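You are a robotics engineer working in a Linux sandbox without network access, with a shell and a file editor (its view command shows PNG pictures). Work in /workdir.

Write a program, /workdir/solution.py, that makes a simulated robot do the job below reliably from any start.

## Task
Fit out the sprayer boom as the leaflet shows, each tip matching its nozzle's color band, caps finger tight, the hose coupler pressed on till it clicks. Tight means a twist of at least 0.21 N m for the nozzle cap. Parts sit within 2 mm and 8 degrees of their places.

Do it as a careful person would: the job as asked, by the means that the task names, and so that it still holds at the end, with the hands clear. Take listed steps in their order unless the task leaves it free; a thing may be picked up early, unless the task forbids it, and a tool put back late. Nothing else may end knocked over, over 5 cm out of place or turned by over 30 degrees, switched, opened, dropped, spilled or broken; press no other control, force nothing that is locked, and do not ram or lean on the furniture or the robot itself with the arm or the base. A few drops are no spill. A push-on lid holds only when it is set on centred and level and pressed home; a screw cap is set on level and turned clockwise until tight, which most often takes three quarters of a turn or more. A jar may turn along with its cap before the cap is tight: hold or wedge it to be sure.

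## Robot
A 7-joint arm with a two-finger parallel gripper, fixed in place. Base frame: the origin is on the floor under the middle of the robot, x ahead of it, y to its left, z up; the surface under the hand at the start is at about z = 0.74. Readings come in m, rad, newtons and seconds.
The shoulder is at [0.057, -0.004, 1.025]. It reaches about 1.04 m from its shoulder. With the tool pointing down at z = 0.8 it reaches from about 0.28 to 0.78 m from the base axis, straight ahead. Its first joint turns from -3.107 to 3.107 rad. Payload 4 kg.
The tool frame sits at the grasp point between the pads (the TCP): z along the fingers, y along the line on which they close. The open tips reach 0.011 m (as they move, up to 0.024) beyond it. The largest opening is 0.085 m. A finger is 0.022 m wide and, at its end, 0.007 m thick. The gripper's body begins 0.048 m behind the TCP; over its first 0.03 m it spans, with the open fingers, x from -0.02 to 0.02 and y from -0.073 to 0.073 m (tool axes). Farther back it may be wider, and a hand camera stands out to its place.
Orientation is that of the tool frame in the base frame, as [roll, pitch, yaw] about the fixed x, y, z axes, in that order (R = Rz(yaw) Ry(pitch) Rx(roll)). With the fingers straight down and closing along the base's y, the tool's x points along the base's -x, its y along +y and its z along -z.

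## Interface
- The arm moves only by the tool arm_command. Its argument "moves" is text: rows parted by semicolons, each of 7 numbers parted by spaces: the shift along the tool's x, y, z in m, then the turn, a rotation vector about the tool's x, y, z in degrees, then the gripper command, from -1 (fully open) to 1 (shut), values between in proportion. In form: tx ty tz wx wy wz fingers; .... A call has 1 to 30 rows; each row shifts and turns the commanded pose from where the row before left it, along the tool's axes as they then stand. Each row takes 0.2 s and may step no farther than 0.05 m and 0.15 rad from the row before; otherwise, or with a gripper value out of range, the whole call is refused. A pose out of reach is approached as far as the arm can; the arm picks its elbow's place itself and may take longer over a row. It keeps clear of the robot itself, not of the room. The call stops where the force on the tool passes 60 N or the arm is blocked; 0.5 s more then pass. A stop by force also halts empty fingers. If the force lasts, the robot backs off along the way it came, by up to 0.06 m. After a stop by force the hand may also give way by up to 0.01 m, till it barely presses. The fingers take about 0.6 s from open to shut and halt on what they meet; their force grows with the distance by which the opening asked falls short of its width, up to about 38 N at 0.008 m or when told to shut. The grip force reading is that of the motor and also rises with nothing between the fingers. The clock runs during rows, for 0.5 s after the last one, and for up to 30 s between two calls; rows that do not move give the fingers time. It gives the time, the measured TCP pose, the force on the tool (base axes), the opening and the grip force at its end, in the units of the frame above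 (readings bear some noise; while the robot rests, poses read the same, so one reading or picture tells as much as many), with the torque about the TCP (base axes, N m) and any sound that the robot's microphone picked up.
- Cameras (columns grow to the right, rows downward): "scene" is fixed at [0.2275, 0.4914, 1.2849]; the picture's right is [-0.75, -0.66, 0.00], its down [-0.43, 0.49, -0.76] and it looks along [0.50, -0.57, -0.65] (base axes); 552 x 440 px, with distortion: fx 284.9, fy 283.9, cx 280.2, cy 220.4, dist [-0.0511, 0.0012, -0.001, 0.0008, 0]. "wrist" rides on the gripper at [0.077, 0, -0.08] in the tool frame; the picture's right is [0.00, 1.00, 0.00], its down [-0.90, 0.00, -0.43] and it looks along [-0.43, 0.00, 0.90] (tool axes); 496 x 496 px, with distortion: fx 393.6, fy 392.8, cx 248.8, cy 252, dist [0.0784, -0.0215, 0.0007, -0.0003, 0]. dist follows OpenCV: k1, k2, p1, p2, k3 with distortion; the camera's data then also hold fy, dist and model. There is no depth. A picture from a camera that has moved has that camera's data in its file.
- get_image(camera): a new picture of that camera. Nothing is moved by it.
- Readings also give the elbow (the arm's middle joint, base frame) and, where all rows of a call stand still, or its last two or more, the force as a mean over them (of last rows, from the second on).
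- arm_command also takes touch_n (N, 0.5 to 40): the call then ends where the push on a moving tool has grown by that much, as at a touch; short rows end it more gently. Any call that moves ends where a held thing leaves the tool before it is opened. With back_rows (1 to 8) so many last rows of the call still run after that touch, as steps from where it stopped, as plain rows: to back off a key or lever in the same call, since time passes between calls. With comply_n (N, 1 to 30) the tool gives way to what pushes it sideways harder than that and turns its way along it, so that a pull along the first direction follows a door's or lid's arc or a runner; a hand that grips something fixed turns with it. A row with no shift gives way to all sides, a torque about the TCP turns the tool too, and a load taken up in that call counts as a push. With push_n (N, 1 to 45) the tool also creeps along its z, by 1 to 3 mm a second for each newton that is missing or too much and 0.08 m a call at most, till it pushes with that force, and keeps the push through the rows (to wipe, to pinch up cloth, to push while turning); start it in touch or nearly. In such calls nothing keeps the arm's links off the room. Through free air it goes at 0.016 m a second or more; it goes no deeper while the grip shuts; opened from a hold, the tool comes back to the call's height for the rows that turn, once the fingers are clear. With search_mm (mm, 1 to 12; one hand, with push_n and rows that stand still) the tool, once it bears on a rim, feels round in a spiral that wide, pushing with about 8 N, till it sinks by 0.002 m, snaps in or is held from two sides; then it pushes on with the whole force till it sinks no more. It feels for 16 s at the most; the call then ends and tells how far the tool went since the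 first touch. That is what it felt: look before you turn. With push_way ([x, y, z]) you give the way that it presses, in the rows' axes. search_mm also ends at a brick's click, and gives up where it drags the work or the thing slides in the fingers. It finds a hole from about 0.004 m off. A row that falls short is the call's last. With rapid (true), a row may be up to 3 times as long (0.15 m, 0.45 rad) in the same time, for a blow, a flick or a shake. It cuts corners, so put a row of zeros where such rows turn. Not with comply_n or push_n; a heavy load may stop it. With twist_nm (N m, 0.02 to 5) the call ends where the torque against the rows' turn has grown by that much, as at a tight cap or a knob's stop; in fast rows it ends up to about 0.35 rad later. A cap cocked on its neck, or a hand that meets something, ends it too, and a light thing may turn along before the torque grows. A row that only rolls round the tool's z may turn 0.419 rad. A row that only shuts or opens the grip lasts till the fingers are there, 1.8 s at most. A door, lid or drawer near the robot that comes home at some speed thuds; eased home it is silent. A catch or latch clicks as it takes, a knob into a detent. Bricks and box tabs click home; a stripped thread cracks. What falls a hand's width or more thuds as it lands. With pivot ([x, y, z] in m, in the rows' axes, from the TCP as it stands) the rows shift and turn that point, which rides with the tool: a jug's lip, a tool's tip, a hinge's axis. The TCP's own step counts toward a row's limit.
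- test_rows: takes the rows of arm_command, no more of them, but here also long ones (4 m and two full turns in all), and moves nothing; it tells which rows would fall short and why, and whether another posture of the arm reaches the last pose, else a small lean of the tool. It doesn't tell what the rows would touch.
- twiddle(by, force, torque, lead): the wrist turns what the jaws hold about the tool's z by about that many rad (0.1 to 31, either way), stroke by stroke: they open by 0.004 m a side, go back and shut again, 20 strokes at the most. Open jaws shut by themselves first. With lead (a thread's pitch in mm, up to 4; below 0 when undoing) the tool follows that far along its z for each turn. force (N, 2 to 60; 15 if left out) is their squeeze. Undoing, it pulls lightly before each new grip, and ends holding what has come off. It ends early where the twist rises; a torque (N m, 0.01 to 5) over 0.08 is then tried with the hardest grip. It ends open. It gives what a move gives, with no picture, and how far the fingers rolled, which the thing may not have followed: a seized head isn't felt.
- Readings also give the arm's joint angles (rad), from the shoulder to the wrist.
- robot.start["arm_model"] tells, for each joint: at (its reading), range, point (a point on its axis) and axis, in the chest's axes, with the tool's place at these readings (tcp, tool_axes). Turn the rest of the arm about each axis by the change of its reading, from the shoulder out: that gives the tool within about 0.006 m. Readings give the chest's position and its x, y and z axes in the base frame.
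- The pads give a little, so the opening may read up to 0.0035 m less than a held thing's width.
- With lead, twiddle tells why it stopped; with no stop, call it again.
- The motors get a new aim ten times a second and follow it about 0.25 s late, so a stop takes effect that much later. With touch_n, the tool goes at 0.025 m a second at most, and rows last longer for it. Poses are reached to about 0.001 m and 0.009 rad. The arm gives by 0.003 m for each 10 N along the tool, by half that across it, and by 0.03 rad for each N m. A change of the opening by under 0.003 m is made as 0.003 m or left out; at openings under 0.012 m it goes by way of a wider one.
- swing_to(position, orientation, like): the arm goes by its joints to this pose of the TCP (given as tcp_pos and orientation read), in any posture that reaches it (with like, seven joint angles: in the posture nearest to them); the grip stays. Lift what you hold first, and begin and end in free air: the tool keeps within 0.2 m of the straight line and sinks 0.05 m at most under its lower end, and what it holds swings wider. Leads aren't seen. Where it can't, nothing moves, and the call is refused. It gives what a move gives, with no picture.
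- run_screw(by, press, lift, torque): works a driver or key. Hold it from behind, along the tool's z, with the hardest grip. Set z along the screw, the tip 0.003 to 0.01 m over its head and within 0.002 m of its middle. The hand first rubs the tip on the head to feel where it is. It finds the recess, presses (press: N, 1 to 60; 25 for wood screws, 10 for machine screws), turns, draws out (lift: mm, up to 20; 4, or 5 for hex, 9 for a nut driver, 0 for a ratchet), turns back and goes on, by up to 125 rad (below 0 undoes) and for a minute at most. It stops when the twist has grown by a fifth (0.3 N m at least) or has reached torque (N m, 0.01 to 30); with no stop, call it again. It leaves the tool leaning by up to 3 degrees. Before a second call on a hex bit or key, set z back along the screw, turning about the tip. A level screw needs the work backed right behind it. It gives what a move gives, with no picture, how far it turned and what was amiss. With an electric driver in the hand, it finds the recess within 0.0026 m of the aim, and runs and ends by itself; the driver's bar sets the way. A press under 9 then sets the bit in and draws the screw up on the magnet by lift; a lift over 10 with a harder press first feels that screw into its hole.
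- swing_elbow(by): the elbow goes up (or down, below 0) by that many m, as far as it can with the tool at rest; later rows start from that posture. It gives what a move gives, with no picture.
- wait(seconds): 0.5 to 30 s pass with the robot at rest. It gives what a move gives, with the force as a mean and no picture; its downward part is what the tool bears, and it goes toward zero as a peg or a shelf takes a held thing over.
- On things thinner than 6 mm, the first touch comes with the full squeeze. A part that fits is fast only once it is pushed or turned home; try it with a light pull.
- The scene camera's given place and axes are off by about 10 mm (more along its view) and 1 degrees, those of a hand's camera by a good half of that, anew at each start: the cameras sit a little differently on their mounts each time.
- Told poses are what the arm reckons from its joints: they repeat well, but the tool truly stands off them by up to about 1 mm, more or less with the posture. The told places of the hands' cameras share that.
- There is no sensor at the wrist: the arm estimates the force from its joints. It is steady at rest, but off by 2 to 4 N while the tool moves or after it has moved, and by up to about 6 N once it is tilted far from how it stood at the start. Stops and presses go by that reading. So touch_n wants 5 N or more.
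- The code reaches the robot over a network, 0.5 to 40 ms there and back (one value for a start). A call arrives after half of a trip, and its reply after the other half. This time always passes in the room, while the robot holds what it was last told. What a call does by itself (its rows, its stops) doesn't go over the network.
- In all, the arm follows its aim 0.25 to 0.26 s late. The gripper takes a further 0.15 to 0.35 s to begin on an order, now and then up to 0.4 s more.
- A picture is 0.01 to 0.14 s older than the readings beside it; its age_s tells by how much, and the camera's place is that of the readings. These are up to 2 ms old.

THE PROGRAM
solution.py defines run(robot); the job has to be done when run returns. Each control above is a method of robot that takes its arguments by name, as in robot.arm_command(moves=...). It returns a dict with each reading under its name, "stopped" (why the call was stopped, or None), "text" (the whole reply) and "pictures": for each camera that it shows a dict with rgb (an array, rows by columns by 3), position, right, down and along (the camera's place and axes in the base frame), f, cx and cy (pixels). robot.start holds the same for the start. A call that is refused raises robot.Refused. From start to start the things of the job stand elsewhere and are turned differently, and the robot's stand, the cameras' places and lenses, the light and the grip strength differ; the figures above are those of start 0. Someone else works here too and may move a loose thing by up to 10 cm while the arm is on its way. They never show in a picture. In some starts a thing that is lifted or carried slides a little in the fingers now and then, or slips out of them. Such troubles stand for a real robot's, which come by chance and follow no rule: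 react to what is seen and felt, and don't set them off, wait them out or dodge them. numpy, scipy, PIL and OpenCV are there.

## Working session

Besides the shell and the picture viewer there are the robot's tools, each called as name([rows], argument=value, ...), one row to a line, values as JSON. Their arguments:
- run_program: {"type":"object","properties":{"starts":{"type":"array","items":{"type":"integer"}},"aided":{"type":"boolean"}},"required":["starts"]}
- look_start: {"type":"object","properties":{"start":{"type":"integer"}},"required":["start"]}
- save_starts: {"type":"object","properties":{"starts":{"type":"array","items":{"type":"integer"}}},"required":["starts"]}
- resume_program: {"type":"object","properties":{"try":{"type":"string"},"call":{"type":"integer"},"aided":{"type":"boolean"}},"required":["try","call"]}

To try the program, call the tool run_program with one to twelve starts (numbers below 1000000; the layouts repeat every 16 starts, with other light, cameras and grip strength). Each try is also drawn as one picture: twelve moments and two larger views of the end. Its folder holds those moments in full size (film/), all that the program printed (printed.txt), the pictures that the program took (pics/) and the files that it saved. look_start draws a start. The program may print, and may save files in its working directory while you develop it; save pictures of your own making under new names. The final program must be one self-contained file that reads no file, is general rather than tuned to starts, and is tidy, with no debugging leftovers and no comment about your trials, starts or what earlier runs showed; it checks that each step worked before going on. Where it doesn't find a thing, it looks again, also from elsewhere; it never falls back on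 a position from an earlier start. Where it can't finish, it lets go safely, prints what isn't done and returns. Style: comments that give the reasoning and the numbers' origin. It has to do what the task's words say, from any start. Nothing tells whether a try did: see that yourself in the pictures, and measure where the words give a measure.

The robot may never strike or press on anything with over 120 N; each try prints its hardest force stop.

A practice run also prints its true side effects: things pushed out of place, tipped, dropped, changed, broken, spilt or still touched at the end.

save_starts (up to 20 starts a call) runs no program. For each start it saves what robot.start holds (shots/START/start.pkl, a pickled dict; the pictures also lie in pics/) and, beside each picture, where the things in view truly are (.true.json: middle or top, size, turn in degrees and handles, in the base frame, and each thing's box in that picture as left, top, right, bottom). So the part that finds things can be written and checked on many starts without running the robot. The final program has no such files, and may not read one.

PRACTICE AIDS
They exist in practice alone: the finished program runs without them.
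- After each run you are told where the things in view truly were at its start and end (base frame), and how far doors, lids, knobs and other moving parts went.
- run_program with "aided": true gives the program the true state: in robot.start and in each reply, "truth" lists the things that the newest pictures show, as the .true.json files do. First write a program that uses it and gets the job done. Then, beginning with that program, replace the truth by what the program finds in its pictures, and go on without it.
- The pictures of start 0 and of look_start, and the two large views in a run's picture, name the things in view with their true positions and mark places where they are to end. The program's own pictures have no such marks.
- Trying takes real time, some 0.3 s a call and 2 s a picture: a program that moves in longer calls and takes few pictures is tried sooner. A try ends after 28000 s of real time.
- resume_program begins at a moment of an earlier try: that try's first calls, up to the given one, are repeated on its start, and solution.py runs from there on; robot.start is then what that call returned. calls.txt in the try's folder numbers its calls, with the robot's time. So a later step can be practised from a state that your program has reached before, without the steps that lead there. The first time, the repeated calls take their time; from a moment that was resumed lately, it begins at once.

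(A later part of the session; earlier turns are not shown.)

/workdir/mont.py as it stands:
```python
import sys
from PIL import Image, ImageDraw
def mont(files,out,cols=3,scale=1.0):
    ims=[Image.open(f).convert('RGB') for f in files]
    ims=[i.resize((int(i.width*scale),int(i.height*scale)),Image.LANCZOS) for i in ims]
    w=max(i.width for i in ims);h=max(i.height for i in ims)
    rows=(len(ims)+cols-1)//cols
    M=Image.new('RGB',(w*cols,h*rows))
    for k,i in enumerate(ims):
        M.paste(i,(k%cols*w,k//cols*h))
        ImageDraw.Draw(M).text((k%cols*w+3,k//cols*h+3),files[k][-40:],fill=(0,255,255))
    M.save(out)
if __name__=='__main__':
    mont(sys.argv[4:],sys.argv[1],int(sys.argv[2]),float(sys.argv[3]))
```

```bash
cd /workdir; head -n 108 runs/003_start0/printed.txt | grep -v chest | cut -c1-420; python3 - <<'E'
import json,pickle,glob
from PIL import Image
for s in (0,16,32,1,17,33,3,19,35):
    d=pickle.load(open(f'shots/{s}/start.pkl','rb'))
    w=d['pictures']['wrist']
    T=json.load(open(f'shots/{s}/pics/000_wrist.true.json'))['things']
    print(s,d['tcp_pos'],d['joint angles'],d['pictures']['scene']['position'],w['f'],w['fy'],w['cx'],w['cy'],w['dist'],[t['centre'] for t in T if 'coupler' in t['name']])
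fs=sorted(glob.glob('runs/003_start0/pics/*scene.png'))
import mont; mont.mont(fs[1:],'v/a.png',3,1.1)
E
```

```text
go [0.55 0.1  0.92] err [ 0.2  0.  -0.9] [0.03 0.   0.03] None [0.7, 0.3, 0.4] 0.0852 []
0 0 0 0 0 0 -1 {} 2.6 [0.55, 0.0999, 0.9195] [-3.141, 0.0, 3.141] [0.4, 0.5, 0.5] [-0.2, 0.06, 0.04] 0.0852 0.0 None
0 0 0 0 0 0 -1 {} 3.3 [0.55, 0.0999, 0.9195] [-3.141, 0.0, 3.14] [0.5, 0.2, 0.3] [-0.15, 0.08, 0.04] 0.0852 0.1 None
0 0 0 0 0 0 -1 {} 4.0 [0.55, 0.0999, 0.9194] [-3.141, 0.0, 3.141] [0.4, 0.2, 0.4] [-0.15, 0.05, 0.03] 0.0852 0.0 None
0.0002 0 0 0 0 0 -1 {} 4.7 [0.55, 0.0999, 0.9194] [-3.141, 0.0, 3.14] [0.5, 0.3, 0.3] [-0.17, 0.07, 0.04] 0.0852 0.1 None
0.0002 0 0 0 0 0 -1 {} 5.4 [0.55, 0.0999, 0.9194] [-3.141, 0.0, 3.141] [0.6, 0.1, 0.2] [-0.14, 0.09, 0.03] 0.0852 0.0 None
0.0002 0 0 0 0 0 -1 {} 6.1 [0.55, 0.0999, 0.9194] [-3.141, 0.0, 3.14] [0.4, 0.2, 0.3] [-0.16, 0.06, 0.04] 0.0852 0.0 None
0.0002 0 0 0 0 0 -1 {} 6.8 [0.55, 0.0999, 0.9194] [-3.141, 0.0, 3.141] [0.3, 0.2, 0.3] [-0.15, 0.05, 0.03] 0.0852 0.1 None
0.0002 0 0 0 0 0 -1 {} 7.5 [0.5486, 0.1001, 0.9191] [-3.141, 0.0, 3.141] [0.2, 0.4, -0.1] [-0.2, 0.02, 0.02] 0.0852 0.0 None
0.0002 0 0 0 0 0 -1 {} 8.2 [0.549, 0.1, 0.9204] [-3.141, 0.0, 3.14] [0.6, 0.2, -0.5] [-0.21, 0.1, 0.05] 0.0852 0.0 None
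0.0002 0 0 0 0 0 -1 {} 8.9 [0.549, 0.1, 0.9202] [-3.141, 0.0, 3.141] [0.3, -0.1, -0.3] [-0.18, 0.06, 0.05] 0.0852 0.0 None
0.0002 0 0 0 0 0 -1 {} 9.7 [0.549, 0.1, 0.9202] [-3.141, 0.0, 3.141] [0.4, 0.0, -0.4] [-0.18, 0.09, 0.05] 0.0852 0.1 None
-0.0002 0 0 0 0 0 -1 {} 10.3 [0.549, 0.1, 0.9202] [-3.141, 0.0, 3.141] [0.3, 0.0, -0.3] [-0.17, 0.07, 0.05] 0.0852 0.0 None
-0.0002 0 0 0 0 0 -1 {} 11.1 [0.549, 0.1, 0.9202] [-3.141, 0.0, 3.141] [0.4, -0.1, -0.1] [-0.18, 0.08, 0.05] 0.0852 0.0 None
-0.0002 0 0 0 0 0 -1 {} 11.8 [0.549, 0.1, 0.9202] [-3.141, 0.0, 3.141] [0.5, -0.2, -0.3] [-0.15, 0.09, 0.05] 0.0852 0.1 None
-0.0002 0 0 0 0 0 -1 {} 12.5 [0.549, 0.1, 0.9202] [-3.141, 0.0, 3.141] [0.6, -0.2, -0.3] [-0.16, 0.11, 0.05] 0.0852 0.1 None
-0.0002 0 0 0 0 0 -1 {} 13.2 [0.549, 0.1, 0.9202] [-3.141, 0.0, 3.141] [0.4, -0.1, -0.2] [-0.17, 0.08, 0.05] 0.0852 0.0 None
-0.0002 0 0 0 0 0 -1 {} 13.9 [0.549, 0.1, 0.9202] [-3.141, 0.0, 3.141] [0.2, 0.0, -0.4] [-0.19, 0.04, 0.04] 0.0852 0.0 None
-0.0002 0 0 0 0 0 -1 {} 14.6 [0.5502, 0.1002, 0.9197] [-3.141, 0.0, 3.141] [1.2, 0.8, 0.2] [-0.32, 0.18, 0.08] 0.0852 0.1 None
-0.0002 0 0 0 0 0 -1 {} 15.3 [0.5502, 0.1001, 0.9197] [-3.141, 0.0, 3.141] [1.3, 0.7, 0.3] [-0.31, 0.19, 0.08] 0.0852 0.0 None
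0 0.0003 0 0 0 0 -1 {} 16.0 [0.5502, 0.1001, 0.9197] [-3.141, 0.0, 3.141] [1.2, 0.5, 0.5] [-0.28, 0.17, 0.09] 0.0852 0.0 None
0 0.0003 0 0 0 0 -1 {} 16.7 [0.5502, 0.1001, 0.9197] [-3.141, 0.0, 3.14] [1.1, 0.8, 0.3] [-0.33, 0.16, 0.08] 0.0852 0.0 None
0 0.0003 0 0 0 0 -1 {} 17.4 [0.5504, 0.1015, 0.9196] [-3.141, 0.0, 3.141] [1.4, 0.4, 0.8] [-0.22, 0.17, 0.07] 0.0852 0.0 None
0 0.0003 0 0 0 0 -1 {} 18.1 [0.5504, 0.1015, 0.9196] [-3.141, 0.0, 3.14] [1.2, 0.2, 0.5] [-0.19, 0.13, 0.07] 0.0852 0.1 None
0 0.0003 0 0 0 0 -1 {} 18.8 [0.5504, 0.1015, 0.9196] [-3.141, 0.0, 3.14] [1.2, 0.5, 0.7] [-0.23, 0.13, 0.08] 0.0852 0.1 None
0 0.0003 0 0 0 0 -1 {} 19.6 [0.5504, 0.1015, 0.9196] [-3.141, 0.0, 3.141] [1.2, 0.4, 1.0] [-0.23, 0.13, 0.06] 0.0852 0.0 None
0 0.0003 0 0 0 0 -1 {} 20.2 [0.5504, 0.1015, 0.9196] [-3.141, 0.0, 3.141] [1.2, 0.6, 0.7] [-0.25, 0.14, 0.06] 0.0852 0.1 None
0 0.0003 0 0 0 0 -1 {} 21.0 [0.5502, 0.1027, 0.9196] [-3.141, 0.0, 3.141] [1.0, 0.1, 0.6] [-0.15, 0.05, 0.11] 0.0852 0.1 None
0 -0.0003 0 0 0 0 -1 {} 21.7 [0.5502, 0.1027, 0.9196] [-3.141, 0.0, 3.141] [1.1, 0.4, 0.5] [-0.2, 0.06, 0.1] 0.0852 0.2 None
0 -0.0003 0 0 0 0 -1 {} 22.4 [0.5501, 0.1013, 0.9197] [-3.141, 0.0, 3.14] [1.7, 0.2, -0.1] [-0.17, 0.19, 0.16] 0.0852 0.1 None
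0 -0.0003 0 0 0 0 -1 {} 23.1 [0.5501, 0.1014, 0.9198] [-3.141, 0.0, 3.141] [1.7, 0.3, 0.0] [-0.18, 0.19, 0.16] 0.0852 0.1 None
0 -0.0003 0 0 0 0 -1 {} 23.8 [0.5501, 0.1014, 0.9197] [-3.141, 0.0, 3.141] [1.7, 0.4, 0.2] [-0.19, 0.19, 0.15] 0.0852 0.0 None
0 -0.0003 0 0 0 0 -1 {} 24.5 [0.5501, 0.1014, 0.9197] [-3.141, 0.0, 3.14] [1.5, 0.5, 0.3] [-0.22, 0.16, 0.16] 0.0852 0.0 None
0 -0.0003 0 0 0 0 -1 {} 25.2 [0.5501, 0.1014, 0.9197] [-3.141, 0.0, 3.141] [1.7, 0.3, 0.0] [-0.18, 0.19, 0.16] 0.0852 0.1 None
0 -0.0003 0 0 0 0 -1 {} 25.9 [0.55, 0.1, 0.9196] [-3.141, 0.0, 3.14] [1.6, 0.8, 0.1] [-0.26, 0.22, 0.17] 0.0852 0.2 None
0 -0.0003 0 0 0 0 -1 {} 26.6 [0.55, 0.1, 0.9197] [-3.141, 0.0, 3.14] [1.4, 0.6, 0.2] [-0.23, 0.18, 0.18] 0.0852 0.0 None
0 0 0.002 0 0 0 -1 {} 27.3 [0.5499, 0.0998, 0.9174] [-3.141, 0.0, 3.141] [0.9, 0.9, 0.7] [-0.3, 0.11, 0.23] 0.0852 0.1 None
0 0 0.002 0 0 0 -1 {} 28.0 [0.5502, 0.1, 0.9161] [-3.141, 0.0, 3.141] [0.7, 0.9, 1.4] [-0.35, 0.12, 0.27] 0.0852 0.1 None
0 0 0.002 0 0 0 -1 {} 28.7 [0.5504, 0.1003, 0.9134] [-3.141, 0.0, 3.141] [0.7, 0.9, 1.5] [-0.32, 0.1, 0.25] 0.0852 0.1 None
0 0 0.002 0 0 0 -1 {} 29.4 [0.55, 0.1001, 0.9117] [-3.141, 0.0, 3.141] [0.9, 0.7, 1.1] [-0.27, 0.12, 0.18] 0.0852 0.1 None
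0 0 0.002 0 0 0 -1 {} 30.1 [0.5502, 0.1001, 0.91] [-3.141, 0.0, 3.14] [0.7, 1.5, 1.3] [-0.36, 0.11, 0.19] 0.0852 0.1 None
0 0 0.002 0 0 0 -1 {} 30.9 [0.5501, 0.1002, 0.9076] [-3.141, 0.0, 3.14] [0.6, 1.3, 0.9] [-0.41, 0.06, 0.15] 0.0852 0.0 None
0 0 -0.002 0 0 0 -1 {} 31.6 [0.5501, 0.1001, 0.91] [-3.141, 0.0, 3.141] [0.5, 1.5, 0.7] [-0.44, 0.07, 0.06] 0.0852 0.1 None
0 0 -0.002 0 0 0 -1 {} 32.3 [0.5502, 0.1001, 0.9119] [-3.141, 0.0, 3.141] [0.1, 1.4, 0.1] [-0.41, 0.05, -0.01] 0.0852 0.0 None
0 0 -0.002 0 0 0 -1 {} 33.0 [0.5503, 0.1002, 0.9145] [-3.141, 0.002, 3.141] [0.0, 1.6, -0.2] [-0.44, 0.0, -0.08] 0.0852 0.1 None
0 0 -0.002 0 0 0 -1 {} 33.7 [0.5503, 0.1001, 0.9157] [-3.141, 0.0, 3.14] [-0.1, 1.4, -0.3] [-0.44, 0.0, -0.1] 0.0852 0.1 None
0 0 -0.002 0 0 0 -1 {} 34.4 [0.5506, 0.0999, 0.918] [-3.141, 0.0, 3.14] [0.4, 1.7, -0.7] [-0.45, 0.02, -0.08] 0.0852 0.0 None
0 0 -0.002 0 0 0 -1 {} 35.1 [0.5504, 0.0999, 0.9203] [-3.141, 0.0, 3.14] [0.5, 1.2, -0.9] [-0.4, 0.0, -0.12] 0.0852 0.0 None
0 0 0.03 0 0 0 -1 {} 35.8 [0.5497, 0.0994, 0.8892] [-3.14, -0.002, 3.14] [0.5, -0.7, 1.6] [-0.15, 0.2, 0.03] 0.0852 0.1 None
0 0 -0.03 0 0 0 -1 {} 36.5 [0.5503, 0.0997, 0.9199] [-3.141, 0.002, 3.141] [0.2, -0.8, -0.1] [-0.19, -0.07, -0.14] 0.0852 0.1 None
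0 0 0.03 0 0 0 -1 {} 37.2 [0.5497, 0.1, 0.8898] [-3.14, 0.0, 3.141] [0.6, -0.5, 1.5] [-0.1, 0.03, 0.07] 0.0852 0.0 None
0 0 -0.03 0 0 0 -1 {} 37.9 [0.55, 0.1, 0.9203] [-3.141, 0.002, 3.14] [1.8, 0.6, -0.1] [-0.12, 0.27, -0.06] 0.0852 0.1 None
0 0 0.03 0 0 0 -1 {} 38.6 [0.5503, 0.1001, 0.8896] [-3.14, 0.0, 3.141] [0.9, 0.8, 1.2] [-0.25, 0.1, 0.11] 0.0852 0.1 None
0 0 -0.03 0 0 0 -1 {} 39.5 [0.5503, 0.1005, 0.9198] [-3.141, 0.002, 3.141] [0.6, 1.1, -2.1] [-0.14, -0.08, -0.03] 0.0852 0.1 None
0 0 0.03 0 0 0 -1 {'touch_n': 6} 41.2 [0.5499, 0.1005, 0.8895] [-3.141, 0.0, 3.141] [-0.3, 0.7, 1.1] [-0.09, -0.12, 0.15] 0.0852 0.1 None
t: 41.2
tcp_pos: [0.5499, 0.1005, 0.8895]
orientation: [-3.141, 0.0, 3.141]
contact_force: [-0.3, 0.7, 1.1]
moment: [-0.09, -0.12, 0.15]
opening: 0.0852
finger_force: 0.1
joint angles: [-0.415, 0.965, -1.244, 1.527, 0.93, 1.33, 2.213]
elbow: [0.37, -0.1469, 1.2691]
joints allow a turn about the tool's z of: [6.283, -1.047]
0 0 -0.03 0 0 0 -1;0 0 0 0 0 0 -1;0 0 0  {} 42.5 [0.5501, 0.1006, 0.9201] [-3.141, 0.0, 3.14] [1.5, 1.3, -1.1] [-0.13, 0.11, -0.12] 0.0852 0.0 None
t: 42.5
tcp_pos: [0.5501, 0.1006, 0.9201]
orientation: [-3.141, 0.0, 3.14]
contact_force: [1.5, 1.3, -1.1]
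mean force: [1.29, 1.14, -0.65]
moment: [-0.13, 0.11, -0.12]
opening: 0.0852
finger_force: 0.0
joint angles: [-0.419, 0.927, -1.269, 1.484, 0.888, 1.386, 2.244]
elbow: [0.36, -0.1439, 1.283]
joints allow a turn about the tool's z of: [6.283, -1.047]
t: 45.0
tcp_pos: [0.55, 0.1006, 0.92]
orientation: [-3.141, 0.0, 3.14]
contact_force: [1.6, 1.3, -1.1]
mean force: [1.45, 1.2, -1.09]
moment: [-0.13, 0.11, -0.12]
opening: 0.0852
finger_force: 0.1
joint angles: [-0.419, 0.927, -1.269, 1.484, 0.888, 1.386, 2.244]
elbow: [0.36, -0.1439, 1.283]
go [0.55 0.1  0.92] err [ 0.  -0.8 -0.1] [0.03 0.   0.09] None [1.3, 1.7, -0.8] 0.0852 []
go [0.55 0.1  0.92] err [0.1 0.5 0. ] [0.03 0.   0.09] None [1.3, 0.7, -0.8] 0.0852 []
go [0.55 0.1  0.92] err [ 0.1  0.5 -0.1] [0.03 0.   0.09] None [1.5, 0.6, -0.5] 0.0852 []
go [0.55 0.1  0.92] err [-0.2 -1.  -0.3] [ 0.02 -0.   -0.49] None [1.2, 1.3, -1.4] 0.0852 []
go [0.55 0.1  0.92] err [ 0.   0.6 -0.2] [-0.03 -0.    0.03] None [1.2, 0.6, -0.8] 0.0852 []
go [0.58 0.06 0.92] err [-0.6 -0.4  0. ] [-0.09  0.11  0.03] None [-0.1, 0.3, -0.3] 0.0852 []
go [0.58 0.06 0.92] err [ 0.8 -0.3  0.2] [-0.03 -0.    0.03] None [0.0, 0.4, 0.0] 0.0852 []
go [0.58 0.06 0.92] err [-0.   0.5 -0.1] [-0.03 -0.    0.03] None [0.7, 0.4, 0.2] 0.0852 []
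go [0.58 0.06 0.92] err [0.1 0.4 0. ] [-0.03 -0.    0.03] None [0.5, 0.2, 0.4] 0.0852 []
go [0.58 0.06 0.92] err [-0.7 -0.2  0.1] [-0.03 -0.    0.03] None [0.5, 0.7, 0.0] 0.0852 []
go [0.61 0.02 0.92] err [-0.  -0.2  0.1] [-0.21  0.11  0.03] None [-0.3, 0.3, 1.5] 0.0852 []
go [0.61 0.02 0.92] err [ 0.2 -0.5  0.1] [ 0.32 -0.29  0.09] None [0.1, 0.1, 1.4] 0.0852 []
go [0.61 0.02 0.92] err [0.4 0.7 0. ] [-0.09  0.   -0.03] None [0.1, 0.2, 0.9] 0.0852 []
go [0.61 0.02 0.92] err [-0.4  0.1  0.3] [-0.03  0.   -0.03] None [0.3, 0.6, 1.0] 0.0852 []
go [0.61 0.02 0.92] err [ 0.5 -0.9  0.1] [-0.03  0.   -0.03] None [0.1, 0.6, 0.7] 0.0852 []
0 [0.4556, 0.0584, 1.0945] [-0.702, 0.632, -1.562, 1.436, 0.635, 1.674, 2.356] [0.2275 0.4914 1.2849] 393.6 392.8 248.8 252.0 [ 0.0784 -0.0215  0.0007 -0.0003  0.    ] [[0.402, 0.051, 0.755]]
16 [0.4578, 0.0459, 1.0947] [-0.733, 0.63, -1.56, 1.436, 0.634, 1.672, 2.393] [0.2225 0.494  1.4412] 393.6 392.8 248.8 252.0 [ 0.0784 -0.0215  0.0007 -0.0003  0.    ] [[0.402, 0.051, 0.755]]
32 [0.4822, -0.2502, 1.0645] [-0.173, 0.471, 0.62, 1.251, -0.267, 1.499, -2.384] [0.4058 0.6397 1.2855] 393.6 392.8 248.8 252.0 [ 0.0784 -0.0215  0.0007 -0.0003  0.    ] [[0.402, 0.051, 0.755]]
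1 [0.0017, -0.3762, 1.1057] [-1.726, 0.159, 0.003, 1.491, 0.0, 1.491, -1.414] [0.3981 0.6372 1.4486] 393.6 392.8 248.8 252.0 [ 0.0784 -0.0215  0.0007 -0.0003  0.    ] [[0.239, -0.611, 0.755]]
17 [0.4086, -0.2091, 1.115] [-0.152, 0.232, 0.518, 1.396, -0.113, 1.546, -2.478] [0.4032 0.639  1.4466] 393.6 392.8 248.8 252.0 [ 0.0784 -0.0215  0.0007 -0.0003  0.    ] [[0.239, -0.611, 0.755]]
33 [-0.042, -0.4588, 1.039] [-1.559, 0.4, 0.356, 1.395, -0.14, 1.37, -1.223] [0.3996 0.485  1.295 ] 393.6 392.8 248.8 252.0 [ 0.0784 -0.0215  0.0007 -0.0003  0.    ] [[0.239, -0.611, 0.755]]
3 [0.4585, -0.0275, 1.0363] [2.182, -0.901, 1.304, 1.648, 0.873, 1.73, 2.302] [0.0542 0.6377 1.2872] 393.6 392.8 248.8 252.0 [ 0.0784 -0.0215  0.0007 -0.0003  0.    ] [[0.65, -0.163, 0.755]]
19 [0.4174, -0.1922, 1.1217] [-0.164, 0.225, 0.443, 1.375, -0.096, 1.564, -2.545] [0.0571 0.6393 1.447 ] 393.6 392.8 248.8 252.0 [ 0.0784 -0.0215  0.0007 -0.0003  0.    ] [[0.65, -0.162, 0.755]]
35 [0.5053, -0.2004, 1.0319] [-0.007, 0.49, 0.693, 1.351, -0.311, 1.408, -2.45] [0.057  0.6402 1.4458] 393.6 392.8 248.8 252.0 [ 0.0784 -0.0215  0.0007 -0.0003  0.    ] [[0.65, -0.162, 0.755]]
```

View /workdir/v/a.png

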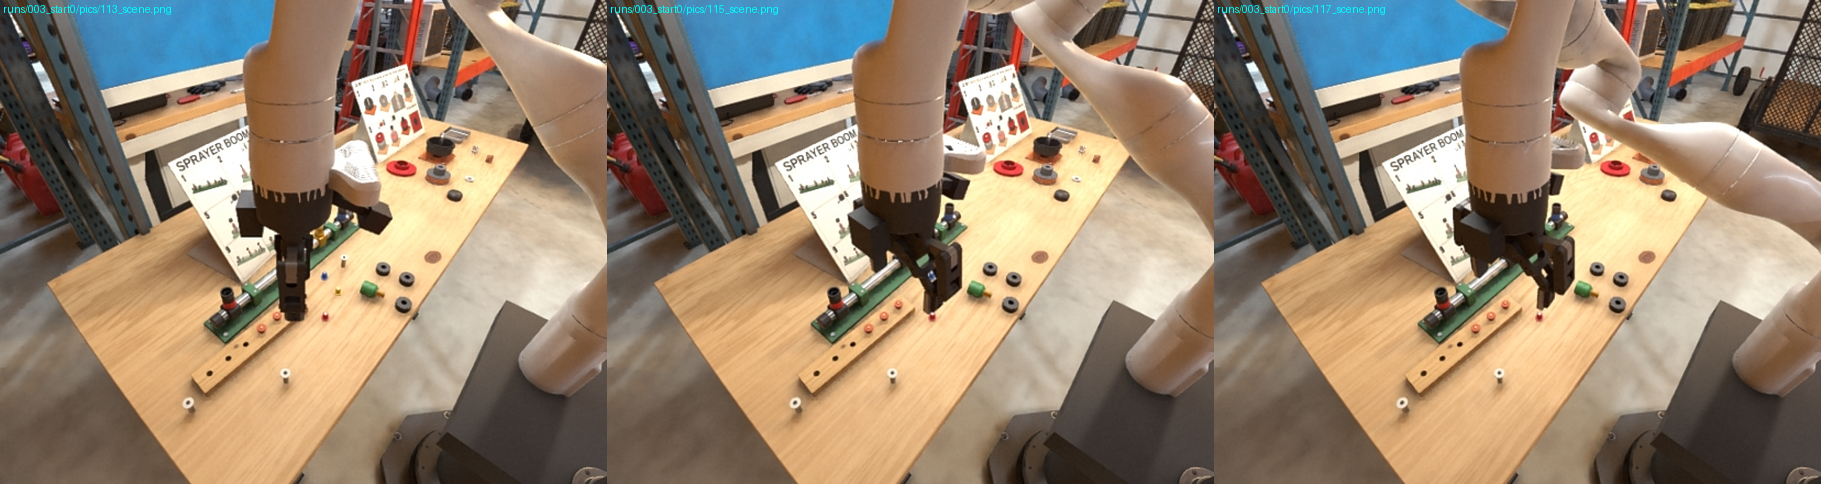

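```bash
cd /workdir; cat > explore_lib.py <<'E'
import numpy as np, pickle
from scipy.spatial.transform import Rotation as Rot
def pose(r): return np.array(r['tcp_pos']), Rot.from_euler('xyz', r['orientation']).as_matrix()
def down(psi, pitch=0):
    # psi: direction of the camera's side; pitch>0 lowers the camera
    return Rot.from_euler('z',psi,degrees=True).as_matrix()@Rot.from_euler('y',pitch,degrees=True).as_matrix()@np.diag([1.,-1,-1])
class A:
    def __init__(s,robot):
        s.robot=robot; s.r=robot.start; s.g=-1; s.pics=[]; s.p,s.R=pose(s.r)
    def go(s,p,R=None,g=None,step=0.04,quiet=False,**kw):
        if g is not None: s.g=g
        if R is None: R=s.R
        p0,R0=s.p,s.R; p=np.array(p,float)
        rv=Rot.from_matrix(R0.T@R).as_rotvec()
        n=int(max(1,np.ceil(np.linalg.norm(p-p0)/step),np.ceil(np.linalg.norm(rv)/0.14)))
        rows=[]
        for i in range(n):
            Ri=R0@Rot.from_rotvec(rv*i/n).as_matrix()
            rows.append(' '.join('%.6f'%v for v in [*(Ri.T@(p-p0)/n),*np.degrees(rv/n),s.g]))
        if not kw: rows.append('0 0 0 0 0 0 %f'%s.g)
        s.r=s.robot.arm_command(moves=';'.join(rows),**kw)
        s.p,s.R=p,R
        s.rep('go')
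        if s.r['stopped'] or 'out of reach' in s.r['text']: print(s.r['text']); s.p,s.R=pose(s.r)
    def rep(s,w):
        q,Q=pose(s.r)
        print(w,np.round(s.p,4),'err',np.round((q-s.p)*1000,1),np.round(np.degrees(Rot.from_matrix(s.R.T@Q).as_rotvec()),2),s.r['stopped'],s.r['contact_force'],s.r['opening'],s.r['joint angles'])
    def swing(s,p,R,like):
        s.r=s.robot.swing_to(position=[float(v) for v in p],orientation=Rot.from_matrix(R).as_euler('xyz').tolist(),like=like)
        s.p,s.R=np.array(p),R; s.rep('swing'); print(s.r['text'])
    def pic(s,tag=''):
        r=s.robot.get_image(camera='wrist'); s.pics.append((r['pictures']['wrist'],pose(s.r),s.r['joint angles'],s.r['opening'],tag))
        return r
    def save(s): pickle.dump(s.pics,open('pics.pkl','wb'))
    def lookat(s,t,R,d,tag=''):
        c=np.array(t)-d*(R@np.array([-0.43,0,0.903]))
        s.go(c-R@np.array([0.077,0,-0.08]),R); return s.pic(tag)
E
cat explore_lib.py > solution.py; cat >> solution.py <<'E'
def run(robot):
    a=A(robot)
    a.swing([0.45,0.1,1.0],down(100),[0.25,0.4,0,1.5,0,1.2,1.5])
    # roll about z
    for psi in (170,135,100,65,30,0,-30,-65,-100,-135):
        a.go([0.55,0.1,0.93],down(psi)); a.pic('roll')
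    for psi in (-135,-90,-45,0,45,90,135,170):
        for pitch in ((-25,0,25) if abs(psi)>60 else (-25,0)):
            a.lookat([0.56,0.08,0.77],down(psi,pitch),0.23,'orbit')
    a.go([0.55,0.1,0.9],down(135))
    N=[0.603,0.1,0.82]
    for psi in (165,130,90):
        for pitch in (-25,0,25):
            a.lookat(N,down(psi,pitch),0.13,'nozzle')
    a.go([0.55,0.1,0.9],down(160))
    a.lookat([0.603,0.06,0.81],down(160,48),0.15,'side')
    a.go([0.55,0.1,0.9],down(160))
    for psi in (160,100):
        for pitch in (-25,0,25):
            a.lookat([0.603,0.013,0.815],down(psi,pitch),0.14,'inlet')
    a.go([0.5,0.1,0.9],down(150))
    for t,tag in (([0.51,0.05,0.755],'strainer'),([0.51,0.22,0.765],'washer'),([0.41,0.01,0.755],'cap')):
        for pitch in (-25,0,35):
            a.lookat(t,down(160,pitch),0.15,tag)
        a.go(a.p+[0,0,0.04],down(160))
    a.go([0.40,0.22,0.80],down(90))
    for g in (-1,-0.5,0,0.25,0.6,1):
        a.go(a.p,g=g); a.pic('fingers')
    a.go([0.40,0.25,1.0],down(45),g=-1); robot.get_image(camera='scene')
    a.go([0.40,0.25,1.0],down(45,40),g=-1); robot.get_image(camera='scene')
    a.save()
E
```

```text
(no output)
```

run_program(starts=[0,16], aided=true)

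```text
start 0: the program ran to its end; ended at 135 s after 137 calls; force stops 0; side effects: none; picture: runs/005_start0/film.png
truly, at the start (base frame, m): nozzle strainer middle [0.416, 0.317, 0.756], turned -97.0 degrees; sealing washer middle [0.514, 0.279, 0.769], turned -94.0 degrees; red spray tip middle [0.446, 0.166, 0.748], turned 163.0 degrees; nozzle strainer middle [0.505, 0.018, 0.756], turned -42.0 degrees; sealing washer middle [0.511, 0.24, 0.769], turned -94.0 degrees; yellow spray tip middle [0.466, 0.094, 0.748], turned -65.0 degrees; nozzle strainer middle [0.5, 0.455, 0.756], turned -38.0 degrees; sealing washer middle [0.509, 0.2, 0.769], turned -94.0 degrees; blue spray tip middle [0.518, 0.076, 0.748], turned 118.0 degrees; nozzle cap middle [0.423, -0.03, 0.748], turned -149.0 degrees; nozzle cap middle [0.336, 0.036, 0.748], turned 30.0 degrees; nozzle cap middle [0.364, -0.036, 0.748], turned -162.0 degrees; hose coupler middle [0.402, 0.051, 0.755], turned -171.0 degrees; leaflet middle [0.768, 0.02, 0.873], turned -82.0 degrees; nozzle rack middle [0.515, 0.299, 0.756], turned -94.0 degrees
truly, at the end (base frame, m): nozzle strainer middle [0.416, 0.317, 0.756], turned -97.0 degrees; sealing washer middle [0.514, 0.279, 0.769], turned -94.0 degrees; red spray tip middle [0.446, 0.166, 0.748], turned 163.0 degrees; nozzle strainer middle [0.505, 0.018, 0.756], turned -42.0 degrees; sealing washer middle [0.511, 0.24, 0.769], turned -94.0 degrees; yellow spray tip middle [0.466, 0.094, 0.748], turned -65.0 degrees; nozzle strainer middle [0.5, 0.455, 0.756], turned -38.0 degrees; sealing washer middle [0.509, 0.2, 0.769], turned -94.0 degrees; nozzle cap middle [0.423, -0.03, 0.748], turned -149.0 degrees; nozzle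 cap middle [0.336, 0.036, 0.748], turned 30.0 degrees; nozzle cap middle [0.364, -0.036, 0.748], turned -162.0 degrees; hose coupler middle [0.402, 0.051, 0.755], turned -171.0 degrees; nozzle rack middle [0.515, 0.299, 0.756], turned -94.0 degrees
.11 -0.08] None [1.4, 1.3, 0.7] 0.0852 [0.257, 0.654, -0.358, 1.635, 0.272, 0.902, 2.08]
go [ 0.4427 -0.0019  0.8   ] err [-0.2 -0.6 -0.4] [-0.12 -0.13 -0.18] None [2.0, 0.9, -0.2] 0.0852 [-0.349, 0.852, -0.421, 1.62, 0.182, 1.143, 2.681]
go [0.4217 0.0057 0.8104] err [ 0.1 -0.6 -0.6] [0.09 0.   0.03] None [1.0, 0.5, -1.0] 0.0852 [-0.243, 0.543, -0.346, 2.1, 0.342, 0.552, 2.442]
go [0.3897 0.0174 0.8076] err [12.5 -4.7  0.8] [ 0.16 13.   -0.1 ] None [1.2, 1.1, 1.9] 0.0852 [0.653, 0.487, 0.574, 2.525, 0.447, -0.154, 2.164]
t: 119.8
tcp_pos: [0.4022, 0.0127, 0.8084]
orientation: [-3.138, 0.384, 2.794]
contact_force: [1.2, 1.1, 1.9]
moment: [-0.16, 0.09, -0.24]
opening: 0.0852
finger_force: 0.0
joint angles: [0.653, 0.487, 0.574, 2.525, 0.447, -0.154, 2.164]
elbow: [0.2231, 0.1161, 1.395]
out of reach, approached as far as the arm can: row 4 (row 4: joint 4 at its end (1 is at the shoulder); short by 0.006 m and 0.105 rad)
joints allow a turn about the tool's z of: [6.283, -1.571]
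chest position: [0.0001, -0.0, 1.0247]
chest axes: [[1.0, 0.0, 0.0], [0.0, 1.0, 0.0], [0.0, 0.0, 1.0]]
go [0.4022 0.0127 0.8484] err [-0.5  0.5 -0.5] [-0.32 -0.4   0.09] None [0.8, 0.4, 0.2] 0.0852 [-0.183, 0.407, -0.279, 2.135, 0.187, 0.614, 2.564]
go [0.4  0.22 0.8 ] err [-0.1  0.9 -0.6] [-0.32 -0.11  0.1 ] None [0.5, 0.6, -0.3] 0.0852 [0.649, 0.592, 0.101, 1.983, -0.098, 0.569, 1.087]
go [0.4  0.22 0.8 ] err [-0.2  0.6 -0.4] [-0.32 -0.11 -0.01] None [0.6, 0.6, -0.2] 0.0852 [0.648, 0.59, 0.099, 1.984, -0.098, 0.567, 1.089]
go [0.4  0.22 0.8 ] err [-0.1  0.6 -0.4] [-0.32 -0.11 -0.01] None [0.5, 0.7, -0.3] 0.064 [0.648, 0.59, 0.099, 1.984, -0.098, 0.567, 1.089]
go [0.4  0.22 0.8 ] err [-0.1  0.6 -0.4] [-0.32 -0.11 -0.01] None [0.7, 0.5, -0.4] 0.042 [0.648, 0.59, 0.099, 1.984, -0.098, 0.567, 1.089]
go [0.4  0.22 0.8 ] err [-0.1  0.6 -0.4] [-0.32 -0.11 -0.01] None [0.8, 0.9, -0.3] 0.032 [0.648, 0.59, 0.099, 1.984, -0.098, 0.567, 1.089]
go [0.4  0.22 0.8 ] err [-0.1  0.6 -0.4] [-0.32 -0.11 -0.01] None [0.8, 0.9, -0.3] 0.0172 [0.648, 0.59, 0.099, 1.984, -0.098, 0.567, 1.089]
go [0.4  0.22 0.8 ] err [-0.1  0.6 -0.4] [-0.32 -0.11 -0.01] None [0.8, 0.6, -0.5] 0.0 [0.648, 0.59, 0.099, 1.984, -0.098, 0.567, 1.089]
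go [0.4  0.25 1.  ] err [-1.5  0.3 -0.5] [-0.32  0.11  0.08] None [1.2, 0.2, -0.9] 0.0852 [0.874, 0.312, 0.321, 1.649, -0.099, 1.194, 0.251]
go [0.4  0.25 1.  ] err [-1.5  0.6 -0.9] [-0.04  0.29 -0.07] None [3.0, -2.9, -1.3] 0.0852 [0.824, 0.84, 0.337, 0.974, -0.079, 2.033, 0.271]

start 16: the program ran to its end; ended at 136 s after 137 calls; force stops 0; side effects: none; picture: runs/005_start16/film.png
truly, at the start (base frame, m): nozzle strainer middle [0.416, 0.317, 0.756], turned -97.0 degrees; sealing washer middle [0.514, 0.279, 0.769], turned -94.0 degrees; red spray tip middle [0.446, 0.166, 0.748], turned 163.0 degrees; nozzle strainer middle [0.505, 0.018, 0.756], turned -42.0 degrees; sealing washer middle [0.511, 0.24, 0.769], turned -94.0 degrees; yellow spray tip middle [0.466, 0.094, 0.748], turned -65.0 degrees; nozzle strainer middle [0.5, 0.455, 0.756], turned -38.0 degrees; sealing washer middle [0.509, 0.2, 0.769], turned -94.0 degrees; blue spray tip middle [0.518, 0.076, 0.748], turned 118.0 degrees; nozzle cap middle [0.423, -0.03, 0.748], turned -149.0 degrees; nozzle cap middle [0.336, 0.036, 0.748], turned 30.0 degrees; nozzle cap middle [0.364, -0.036, 0.748], turned -162.0 degrees; hose coupler middle [0.402, 0.051, 0.755], turned -171.0 degrees; leaflet middle [0.768, 0.02, 0.873], turned -82.0 degrees; nozzle rack middle [0.515, 0.299, 0.756], turned -94.0 degrees
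truly, at the end (base frame, m): nozzle strainer middle [0.416, 0.317, 0.756], turned -97.0 degrees; nozzle strainer middle [0.505, 0.018, 0.756], turned -42.0 degrees; yellow spray tip middle [0.466, 0.094, 0.748], turned -65.0 degrees; nozzle strainer middle [0.5, 0.455, 0.756], turned -38.0 degrees; nozzle cap middle [0.423, -0.03, 0.748], turned -149.0 degrees; nozzle cap middle [0.336, 0.036, 0.748], turned 30.0 degrees; nozzle cap middle [0.364, -0.036, 0.748], turned -162.0 degrees; hose coupler middle [0.402, 0.051, 0.755], turned -171.0 degrees; nozzle rack middle [0.515, 0.299, 0.756], turned -94.0 degrees
  -0.08] None [0.6, 0.2, -0.4] 0.0852 [0.258, 0.654, -0.354, 1.637, 0.272, 0.899, 2.077]
go [ 0.4427 -0.0019  0.8   ] err [-0.8 -1.  -1.2] [-0.07  0.1   0.08] None [1.9, 0.4, -1.7] 0.0852 [-0.349, 0.855, -0.421, 1.616, 0.182, 1.147, 2.677]
go [0.4217 0.0057 0.8104] err [-0.1 -0.  -0.9] [ 0.09 -0.11  0.09] None [1.9, 0.2, -0.3] 0.0852 [-0.241, 0.543, -0.344, 2.103, 0.344, 0.548, 2.436]
go [0.3897 0.0174 0.8076] err [12.  -3.9  1. ] [-0.04 12.71 -0.02] None [1.9, 0.0, 0.6] 0.0852 [0.654, 0.487, 0.571, 2.532, 0.38, -0.164, 2.225]
t: 120.8
tcp_pos: [0.4017, 0.0135, 0.8086]
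orientation: [-3.142, 0.389, 2.793]
contact_force: [1.9, 0.0, 0.6]
moment: [0.1, 0.4, -0.07]
opening: 0.0852
finger_force: 0.1
joint angles: [0.654, 0.487, 0.571, 2.532, 0.38, -0.164, 2.225]
elbow: [0.2221, 0.1161, 1.3951]
out of reach, approached as far as the arm can: row 4 (row 4: joint 4 at its end (1 is at the shoulder); short by 0.006 m and 0.105 rad)
joints allow a turn about the tool's z of: [6.283, -1.571]
chest position: [0.0, -0.0, 1.025]
chest axes: [[1.0, 0.0, 0.0], [0.0, 1.0, 0.0], [0.0, 0.0, 1.0]]
go [0.4017 0.0135 0.8486] err [ 0.2 -0.3 -0.7] [ 0.32 -0.   -0.08] None [1.6, -0.1, -0.2] 0.0852 [-0.159, 0.41, -0.257, 2.124, 0.182, 0.63, 2.569]
go [0.4  0.22 0.8 ] err [-0.3  0.2 -1.1] [ 0.21 -0.29 -0.01] None [1.4, 0.3, -0.5] 0.0852 [0.635, 0.595, 0.087, 1.976, -0.086, 0.578, 1.079]
go [0.4  0.22 0.8 ] err [-0.1  0.  -0.8] [ 0.09 -0.23 -0.01] None [1.4, 0.3, -0.5] 0.0852 [0.634, 0.593, 0.087, 1.977, -0.086, 0.578, 1.08]
go [0.4  0.22 0.8 ] err [-0.2  0.  -0.8] [ 0.09 -0.23 -0.01] None [1.4, 0.3, -0.5] 0.0643 [0.634, 0.593, 0.087, 1.977, -0.086, 0.578, 1.08]
go [0.4  0.22 0.8 ] err [-0.2  0.  -0.8] [ 0.09 -0.23 -0.01] None [1.4, 0.3, -0.5] 0.0424 [0.634, 0.593, 0.087, 1.977, -0.086, 0.578, 1.08]
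go [0.4  0.22 0.8 ] err [-0.2  0.  -0.8] [ 0.09 -0.23 -0.01] None [1.4, 0.3, -0.5] 0.0324 [0.634, 0.593, 0.087, 1.977, -0.086, 0.578, 1.08]
go [0.4  0.22 0.8 ] err [-0.2  0.  -0.8] [ 0.09 -0.23 -0.01] None [1.4, 0.3, -0.5] 0.0173 [0.634, 0.593, 0.087, 1.977, -0.086, 0.578, 1.08]
go [0.4  0.22 0.8 ] err [-0.1  0.  -0.8] [ 0.09 -0.23 -0.01] None [1.4, 0.3, -0.5] 0.0 [0.634, 0.593, 0.087, 1.977, -0.086, 0.578, 1.08]
go [0.4  0.25 1.  ] err [ 0.1 -0.4 -0.9] [ 0.32 -0.17  0.31] None [1.5, 0.6, -0.3] 0.0848 [0.873, 0.319, 0.333, 1.642, -0.115, 1.203, 0.267]
go [0.4  0.25 1.  ] err [ 0.2  0.  -1.2] [-0.04  0.12  0.06] None [0.6, 1.3, -0.5] 0.0848 [0.824, 0.846, 0.347, 0.967, -0.082, 2.04, 0.274]
```

```bash
cd /workdir; head -45 runs/005_start0/printed.txt | cut -c1-200; cat > viz.py <<'E'
import numpy as np
from PIL import Image, ImageDraw
def grid(ims,out,cols=4,scale=1,labels=None):
    ims=[Image.fromarray(np.ascontiguousarray(i)) for i in ims]
    if scale!=1: ims=[i.resize((int(i.width*scale),int(i.height*scale)),Image.BICUBIC if scale>1 else Image.LANCZOS) for i in ims]
    w=max(i.width for i in ims);h=max(i.height for i in ims)
    cols=min(cols,len(ims))
    M=Image.new('RGB',(w*cols,h*((len(ims)+cols-1)//cols)))
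    for k,i in enumerate(ims):
        M.paste(i,(k%cols*w,k//cols*h))
        ImageDraw.Draw(M).text((k%cols*w+3,k//cols*h+3),str(labels[k] if labels else k),fill=(0,255,255))
    M.save(out)
E
python3 - <<'E'
import pickle
from viz import *
P=pickle.load(open('runs/005_start0/pics.pkl','rb'))
print([(i,p[4]) for i,p in enumerate(P)][30:])
idx=[34,35,36,37,38,39,41,43,44,45,46,52]
grid([P[i][0]['rgb'][::-1,::-1] for i in idx],'v/a.png',4,labels=idx)
E
```

```text
swing [0.45 0.1  1.  ] err [ 0.4 -0.3 -0.2] [0.03 0.06 0.19] None [0.0, -0.1, -0.1] 0.0852 [0.096, 0.281, -0.195, 1.689, 0.058, 1.178, 1.436]
t: 4.2
tcp_pos: [0.4504, 0.0997, 0.9998]
orientation: [-3.141, -0.001, 1.742]
contact_force: [0.0, -0.1, -0.1]
moment: [-0.13, 0.14, 0.15]
opening: 0.0852
finger_force: 0.1
joint angles: [0.096, 0.281, -0.195, 1.689, 0.058, 1.178, 1.436]
elbow: [0.1751, 0.0062, 1.4291]
chest position: [0.0001, -0.0, 1.0247]
chest axes: [[1.0, 0.0, 0.0], [0.0, 1.0, 0.0], [0.0, 0.0, 1.0]]
go [0.55 0.1  0.93] err [ 0.1  0.1 -0.5] [ 0.09  0.29 -0.11] None [0.7, 0.2, -0.2] 0.0852 [-0.066, 0.602, -0.438, 1.477, 0.267, 1.129, 2.548]
go [0.55 0.1  0.93] err [-0.1  0.2 -0.4] [-0.09  0.11  0.01] None [1.0, 0.4, -0.6] 0.0852 [0.035, 0.571, -0.264, 1.489, 0.155, 1.103, 2.028]
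go [0.55 0.1  0.93] err [ 0.4 -0.1  0.3] [-0.03  0.06 -0.21] None [0.7, 1.2, -1.5] 0.0852 [0.122, 0.557, -0.12, 1.489, 0.07, 1.098, 1.492]
go [0.55 0.1  0.93] err [ 0.2  0.6 -0.2] [ 0.09  0.11 -0.2 ] None [1.1, 0.5, -0.1] 0.0852 [0.211, 0.552, 0.023, 1.492, -0.017, 1.098, 0.953]
go [0.55 0.1  0.93] err [ 0.2  0.4 -0.8] [-0.09  0.23 -0.08] None [0.9, 0.3, 0.3] 0.0852 [0.325, 0.552, 0.197, 1.504, -0.115, 1.094, 0.422]
go [0.55 0.1  0.93] err [0.3 0.1 0. ] [ 0.03  0.11 -0.  ] None [1.0, 2.5, 0.6] 0.0852 [0.398, 0.559, 0.319, 1.504, -0.188, 1.107, -0.04]
go [0.55 0.1  0.93] err [ 0.2  0.2 -0.1] [ 0.09  0.11 -0.09] None [-0.2, 0.9, 0.2] 0.0852 [0.475, 0.571, 0.443, 1.51, -0.262, 1.119, -0.501]
go [0.55 0.1  0.93] err [-0.4 -0.1 -0.2] [0.09 0.11 0.09] None [0.1, -0.1, 0.3] 0.0852 [0.578, 0.597, 0.616, 1.515, -0.365, 1.143, -1.028]
go [0.55 0.1  0.93] err [-0.3 -0.2 -0.3] [ 0.02 -0.23 -0.02] None [1.1, 0.5, 1.9] 0.0852 [0.653, 0.63, 0.761, 1.517, -0.459, 1.176, -1.557]
go [0.55 0.1  0.93] err [0.3 0.  0. ] [ 0.09 -0.   -0.13] None [-0.2, 1.1, 0.4] 0.0852 [0.728, 0.675, 0.908, 1.517, -0.552, 1.22, -2.089]
go [0.5841 0.1041 0.895 ] err [ 0.2 -0.2 -0.6] [0.05 0.21 0.09] None [0.9, -0.6, 0.2] 0.0852 [0.618, 1.066, 0.887, 0.913, -0.428, 1.723, -2.304]
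go [0.5445 0.0645 0.8977] err [-0.6  0.2 -0.7] [-0.09 -0.11 -0.07] None [-0.4, 0.3, -0.8] 0.0852 [0.665, 0.693, 0.892, 1.609, -0.586, 1.127, -1.979]
go [0.5078 0.0278 0.8765] err [ 0.1  0.4 -0.1] [-0.03  0.02 -0.27] None [-0.3, 1.4, 1.2] 0.0852 [0.22, 0.454, 0.538, 2.091, -1.051, 0.703, -1.258]
go [0.56   0.1141 0.895 ] err [ 0.1  0.8 -0.7] [ 0.06  0.32 -0.2 ] None [3.0, -1.4, -0.9] 0.0852 [0.86, 0.843, 0.775, 1.374, -0.133, 1.215, -1.765]
go [0.56   0.0581 0.8977] err [-0.2 -0.6 -0.3] [ 0.09 -0.11  0.01] None [-0.1, 0.5, -0.2] 0.0852 [0.471, 0.642, 0.59, 1.55, -0.391, 1.068, -1.354]
go [0.56   0.0062 0.8765] err [ 0.5 -0.4 -0.4] [ 0.11  0.02 -0.2 ] None [-2.4, 1.3, 0.8] 0.0852 [-0.019, 0.705, 0.375, 1.555, -0.714, 1.185, -0.871]
go [0.5359 0.1041 0.895 ] err [-0.1  0.1 -0.3] [-0.    0.04 -0.07] None [2.6, -0.1, -0.1] 0.0852 [0.942, 0.572, 0.689, 1.848, 0.073, 0.649, -1.208]
go [0.5755 0.0645 0.8977] err [ 0.3  0.5 -0.7] [-0.03  0.17 -0.19] None [-0.2, -0.1, 0.8] 0.0852 [0.351, 0.644, 0.379, 1.482, -0.255, 1.063, -0.7]
go [0.5259 0.08   0.895 ] err [-0.8  0.6 -0.6] [ 0.37  0.1  -0.1 ] None [1.6, 1.6, 1.4] 0.0852 [0.41, 0.354, 0.232, 2.115, 0.012, 0.25, -0.218]
go [0.5819 0.08   0.8977] err [-0.2  0.4 -0.9] [ 0.09 -0.23 -0.23] None [0.9, 1.1, -1.0] 0.0852 [0.223, 0.648, 0.127, 1.436, -0.091, 1.066, -0.075]
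go [0.5359 0.0559 0.895 ] err [-0.4  0.3 -1. ] [-0.   -0.08 -0.19] None [0.2, 2.3, 2.1] 0.0852 [-0.452, 0.482, -0.485, 1.967, -0.23, 0.454, 1.03]
go [0.5755 0.0955 0.8977] err [-0.3 -0.1 -0.8] [-0.02 -0.29 -0.21] None [0.2, -0.1, -0.5] 0.0852 [0.099, 0.649, -0.138, 1.442, 0.098, 1.061, 0.531]
go [0.56   0.0459 0.895 ] err [-0.5  0.   0.2] [-0.36 -0.02  0.09] None [-0.1, 1.9, 1.0] 0.0852 [-0.524, 0.73, -0.599, 1.55, -0.061, 0.974, 1.655]
go [0.56   0.1019 0.8977] err [-0.2  0.  -0.5] [ 0.21  0.11 -0.13] None [1.5, -0.5, -0.3] 0.0852 [-0.014, 0.646, -0.353, 1.492, 0.239, 1.051, 1.178]
go [0.56   0.1538 0.8765] err [-0.3  0.5 -0.4] [-0.24 -0.1  -0.06] None [1.8, -0.8, -0.5] 0.0852 [0.435, 0.817, -0.159, 1.292, 0.504, 1.319, 0.819]
go [0.5841 0.0559 0.895 ] err [-0.3 -0.1 -1. ] [-0.16  0.1  -0.09] None [0.2, 1.0, 0.0] 0.0852 [-0.332, 0.976, -0.654, 1.054, 0.178, 1.506, 2.171]
go [0.5445 0.0955 0.8977] err [-0.4  0.9 -1.1] [ 0.03 -0.11 -0.22] None [0.2, 0.4, 1.3] 0.0852 [-0.147, 0.653, -0.56, 1.553, 0.384, 1.047, 1.845]
go [0.5078 0.1322 0.8765] err [ 0.2  0.5 -1. ] [ 0.1  -0.1   0.01] None [2.3, -1.2, -0.1] 0.0852 [0.407, 0.539, -0.222, 1.876, 0.785, 0.819, 1.187]
go [0.5936 0.0741 0.895 ] err [-0.7  0.1 -1. ] [-0.21  0.1   0.  ] None [1.8, -0.1, 0.5] 0.0852 [-0.152, 1.119, -0.771, 0.766, 0.459, 1.812, 2.595]
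go [0.5384 0.0838 0.8977] err [-0.2 -0.1 -1.3] [ 0.21 -0.11  0.12] None [0.8, 0.8, 0.1] 0.0852 [-0.295, 0.703, -0.785, 1.58, 0.546, 1.089, 2.334]
go [0.4873 0.0928 0.8765] err [-0.5  0.4 -1.8] [ 0.04  0.19 -0.1 ] None [1.6, -0.5, 1.9] 0.0852 [0.103, 0.386, -0.335, 2.192, 1.07, 0.405, 1.611]
go [0.55 0.1  0.9 ] err [-0.8  0.7 -1.6] [ 0.21 -0.   -0.1 ] None [0.7, -0.5, 0.8] 0.0852 [-0.119, 0.658, -0.534, 1.525, 0.367, 1.063, 1.854]
go [0.6367 0.091  0.845 ] err [-1.   0.4 -1.8] [-0.18 -0.02  0.2 ] None [0.8, -0.3, -1.0] 0.0852 [-0.044, 1.267, -0.62, 0.501, 0.375, 1.841, 2.616]
[(30, 'orbit'), (31, 'nozzle'), (32, 'nozzle'), (33, 'nozzle'), (34, 'nozzle'), (35, 'nozzle'), (36, 'nozzle'), (37, 'nozzle'), (38, 'nozzle'), (39, 'nozzle'), (40, 'side'), (41, 'inlet'), (42, 'inlet'), (43, 'inlet'), (44, 'inlet'), (45, 'inlet'), (46, 'inlet'), (47, 'strainer'), (48, 'strainer'), (49, 'strainer'), (50, 'washer'), (51, 'washer'), (52, 'washer'), (53, 'cap'), (54, 'cap'), (55, 'cap'), (56, 'fingers'), (57, 'fingers'), (58, 'fingers'), (59, 'fingers'), (60, 'fingers'), (61, 'fingers')]
```

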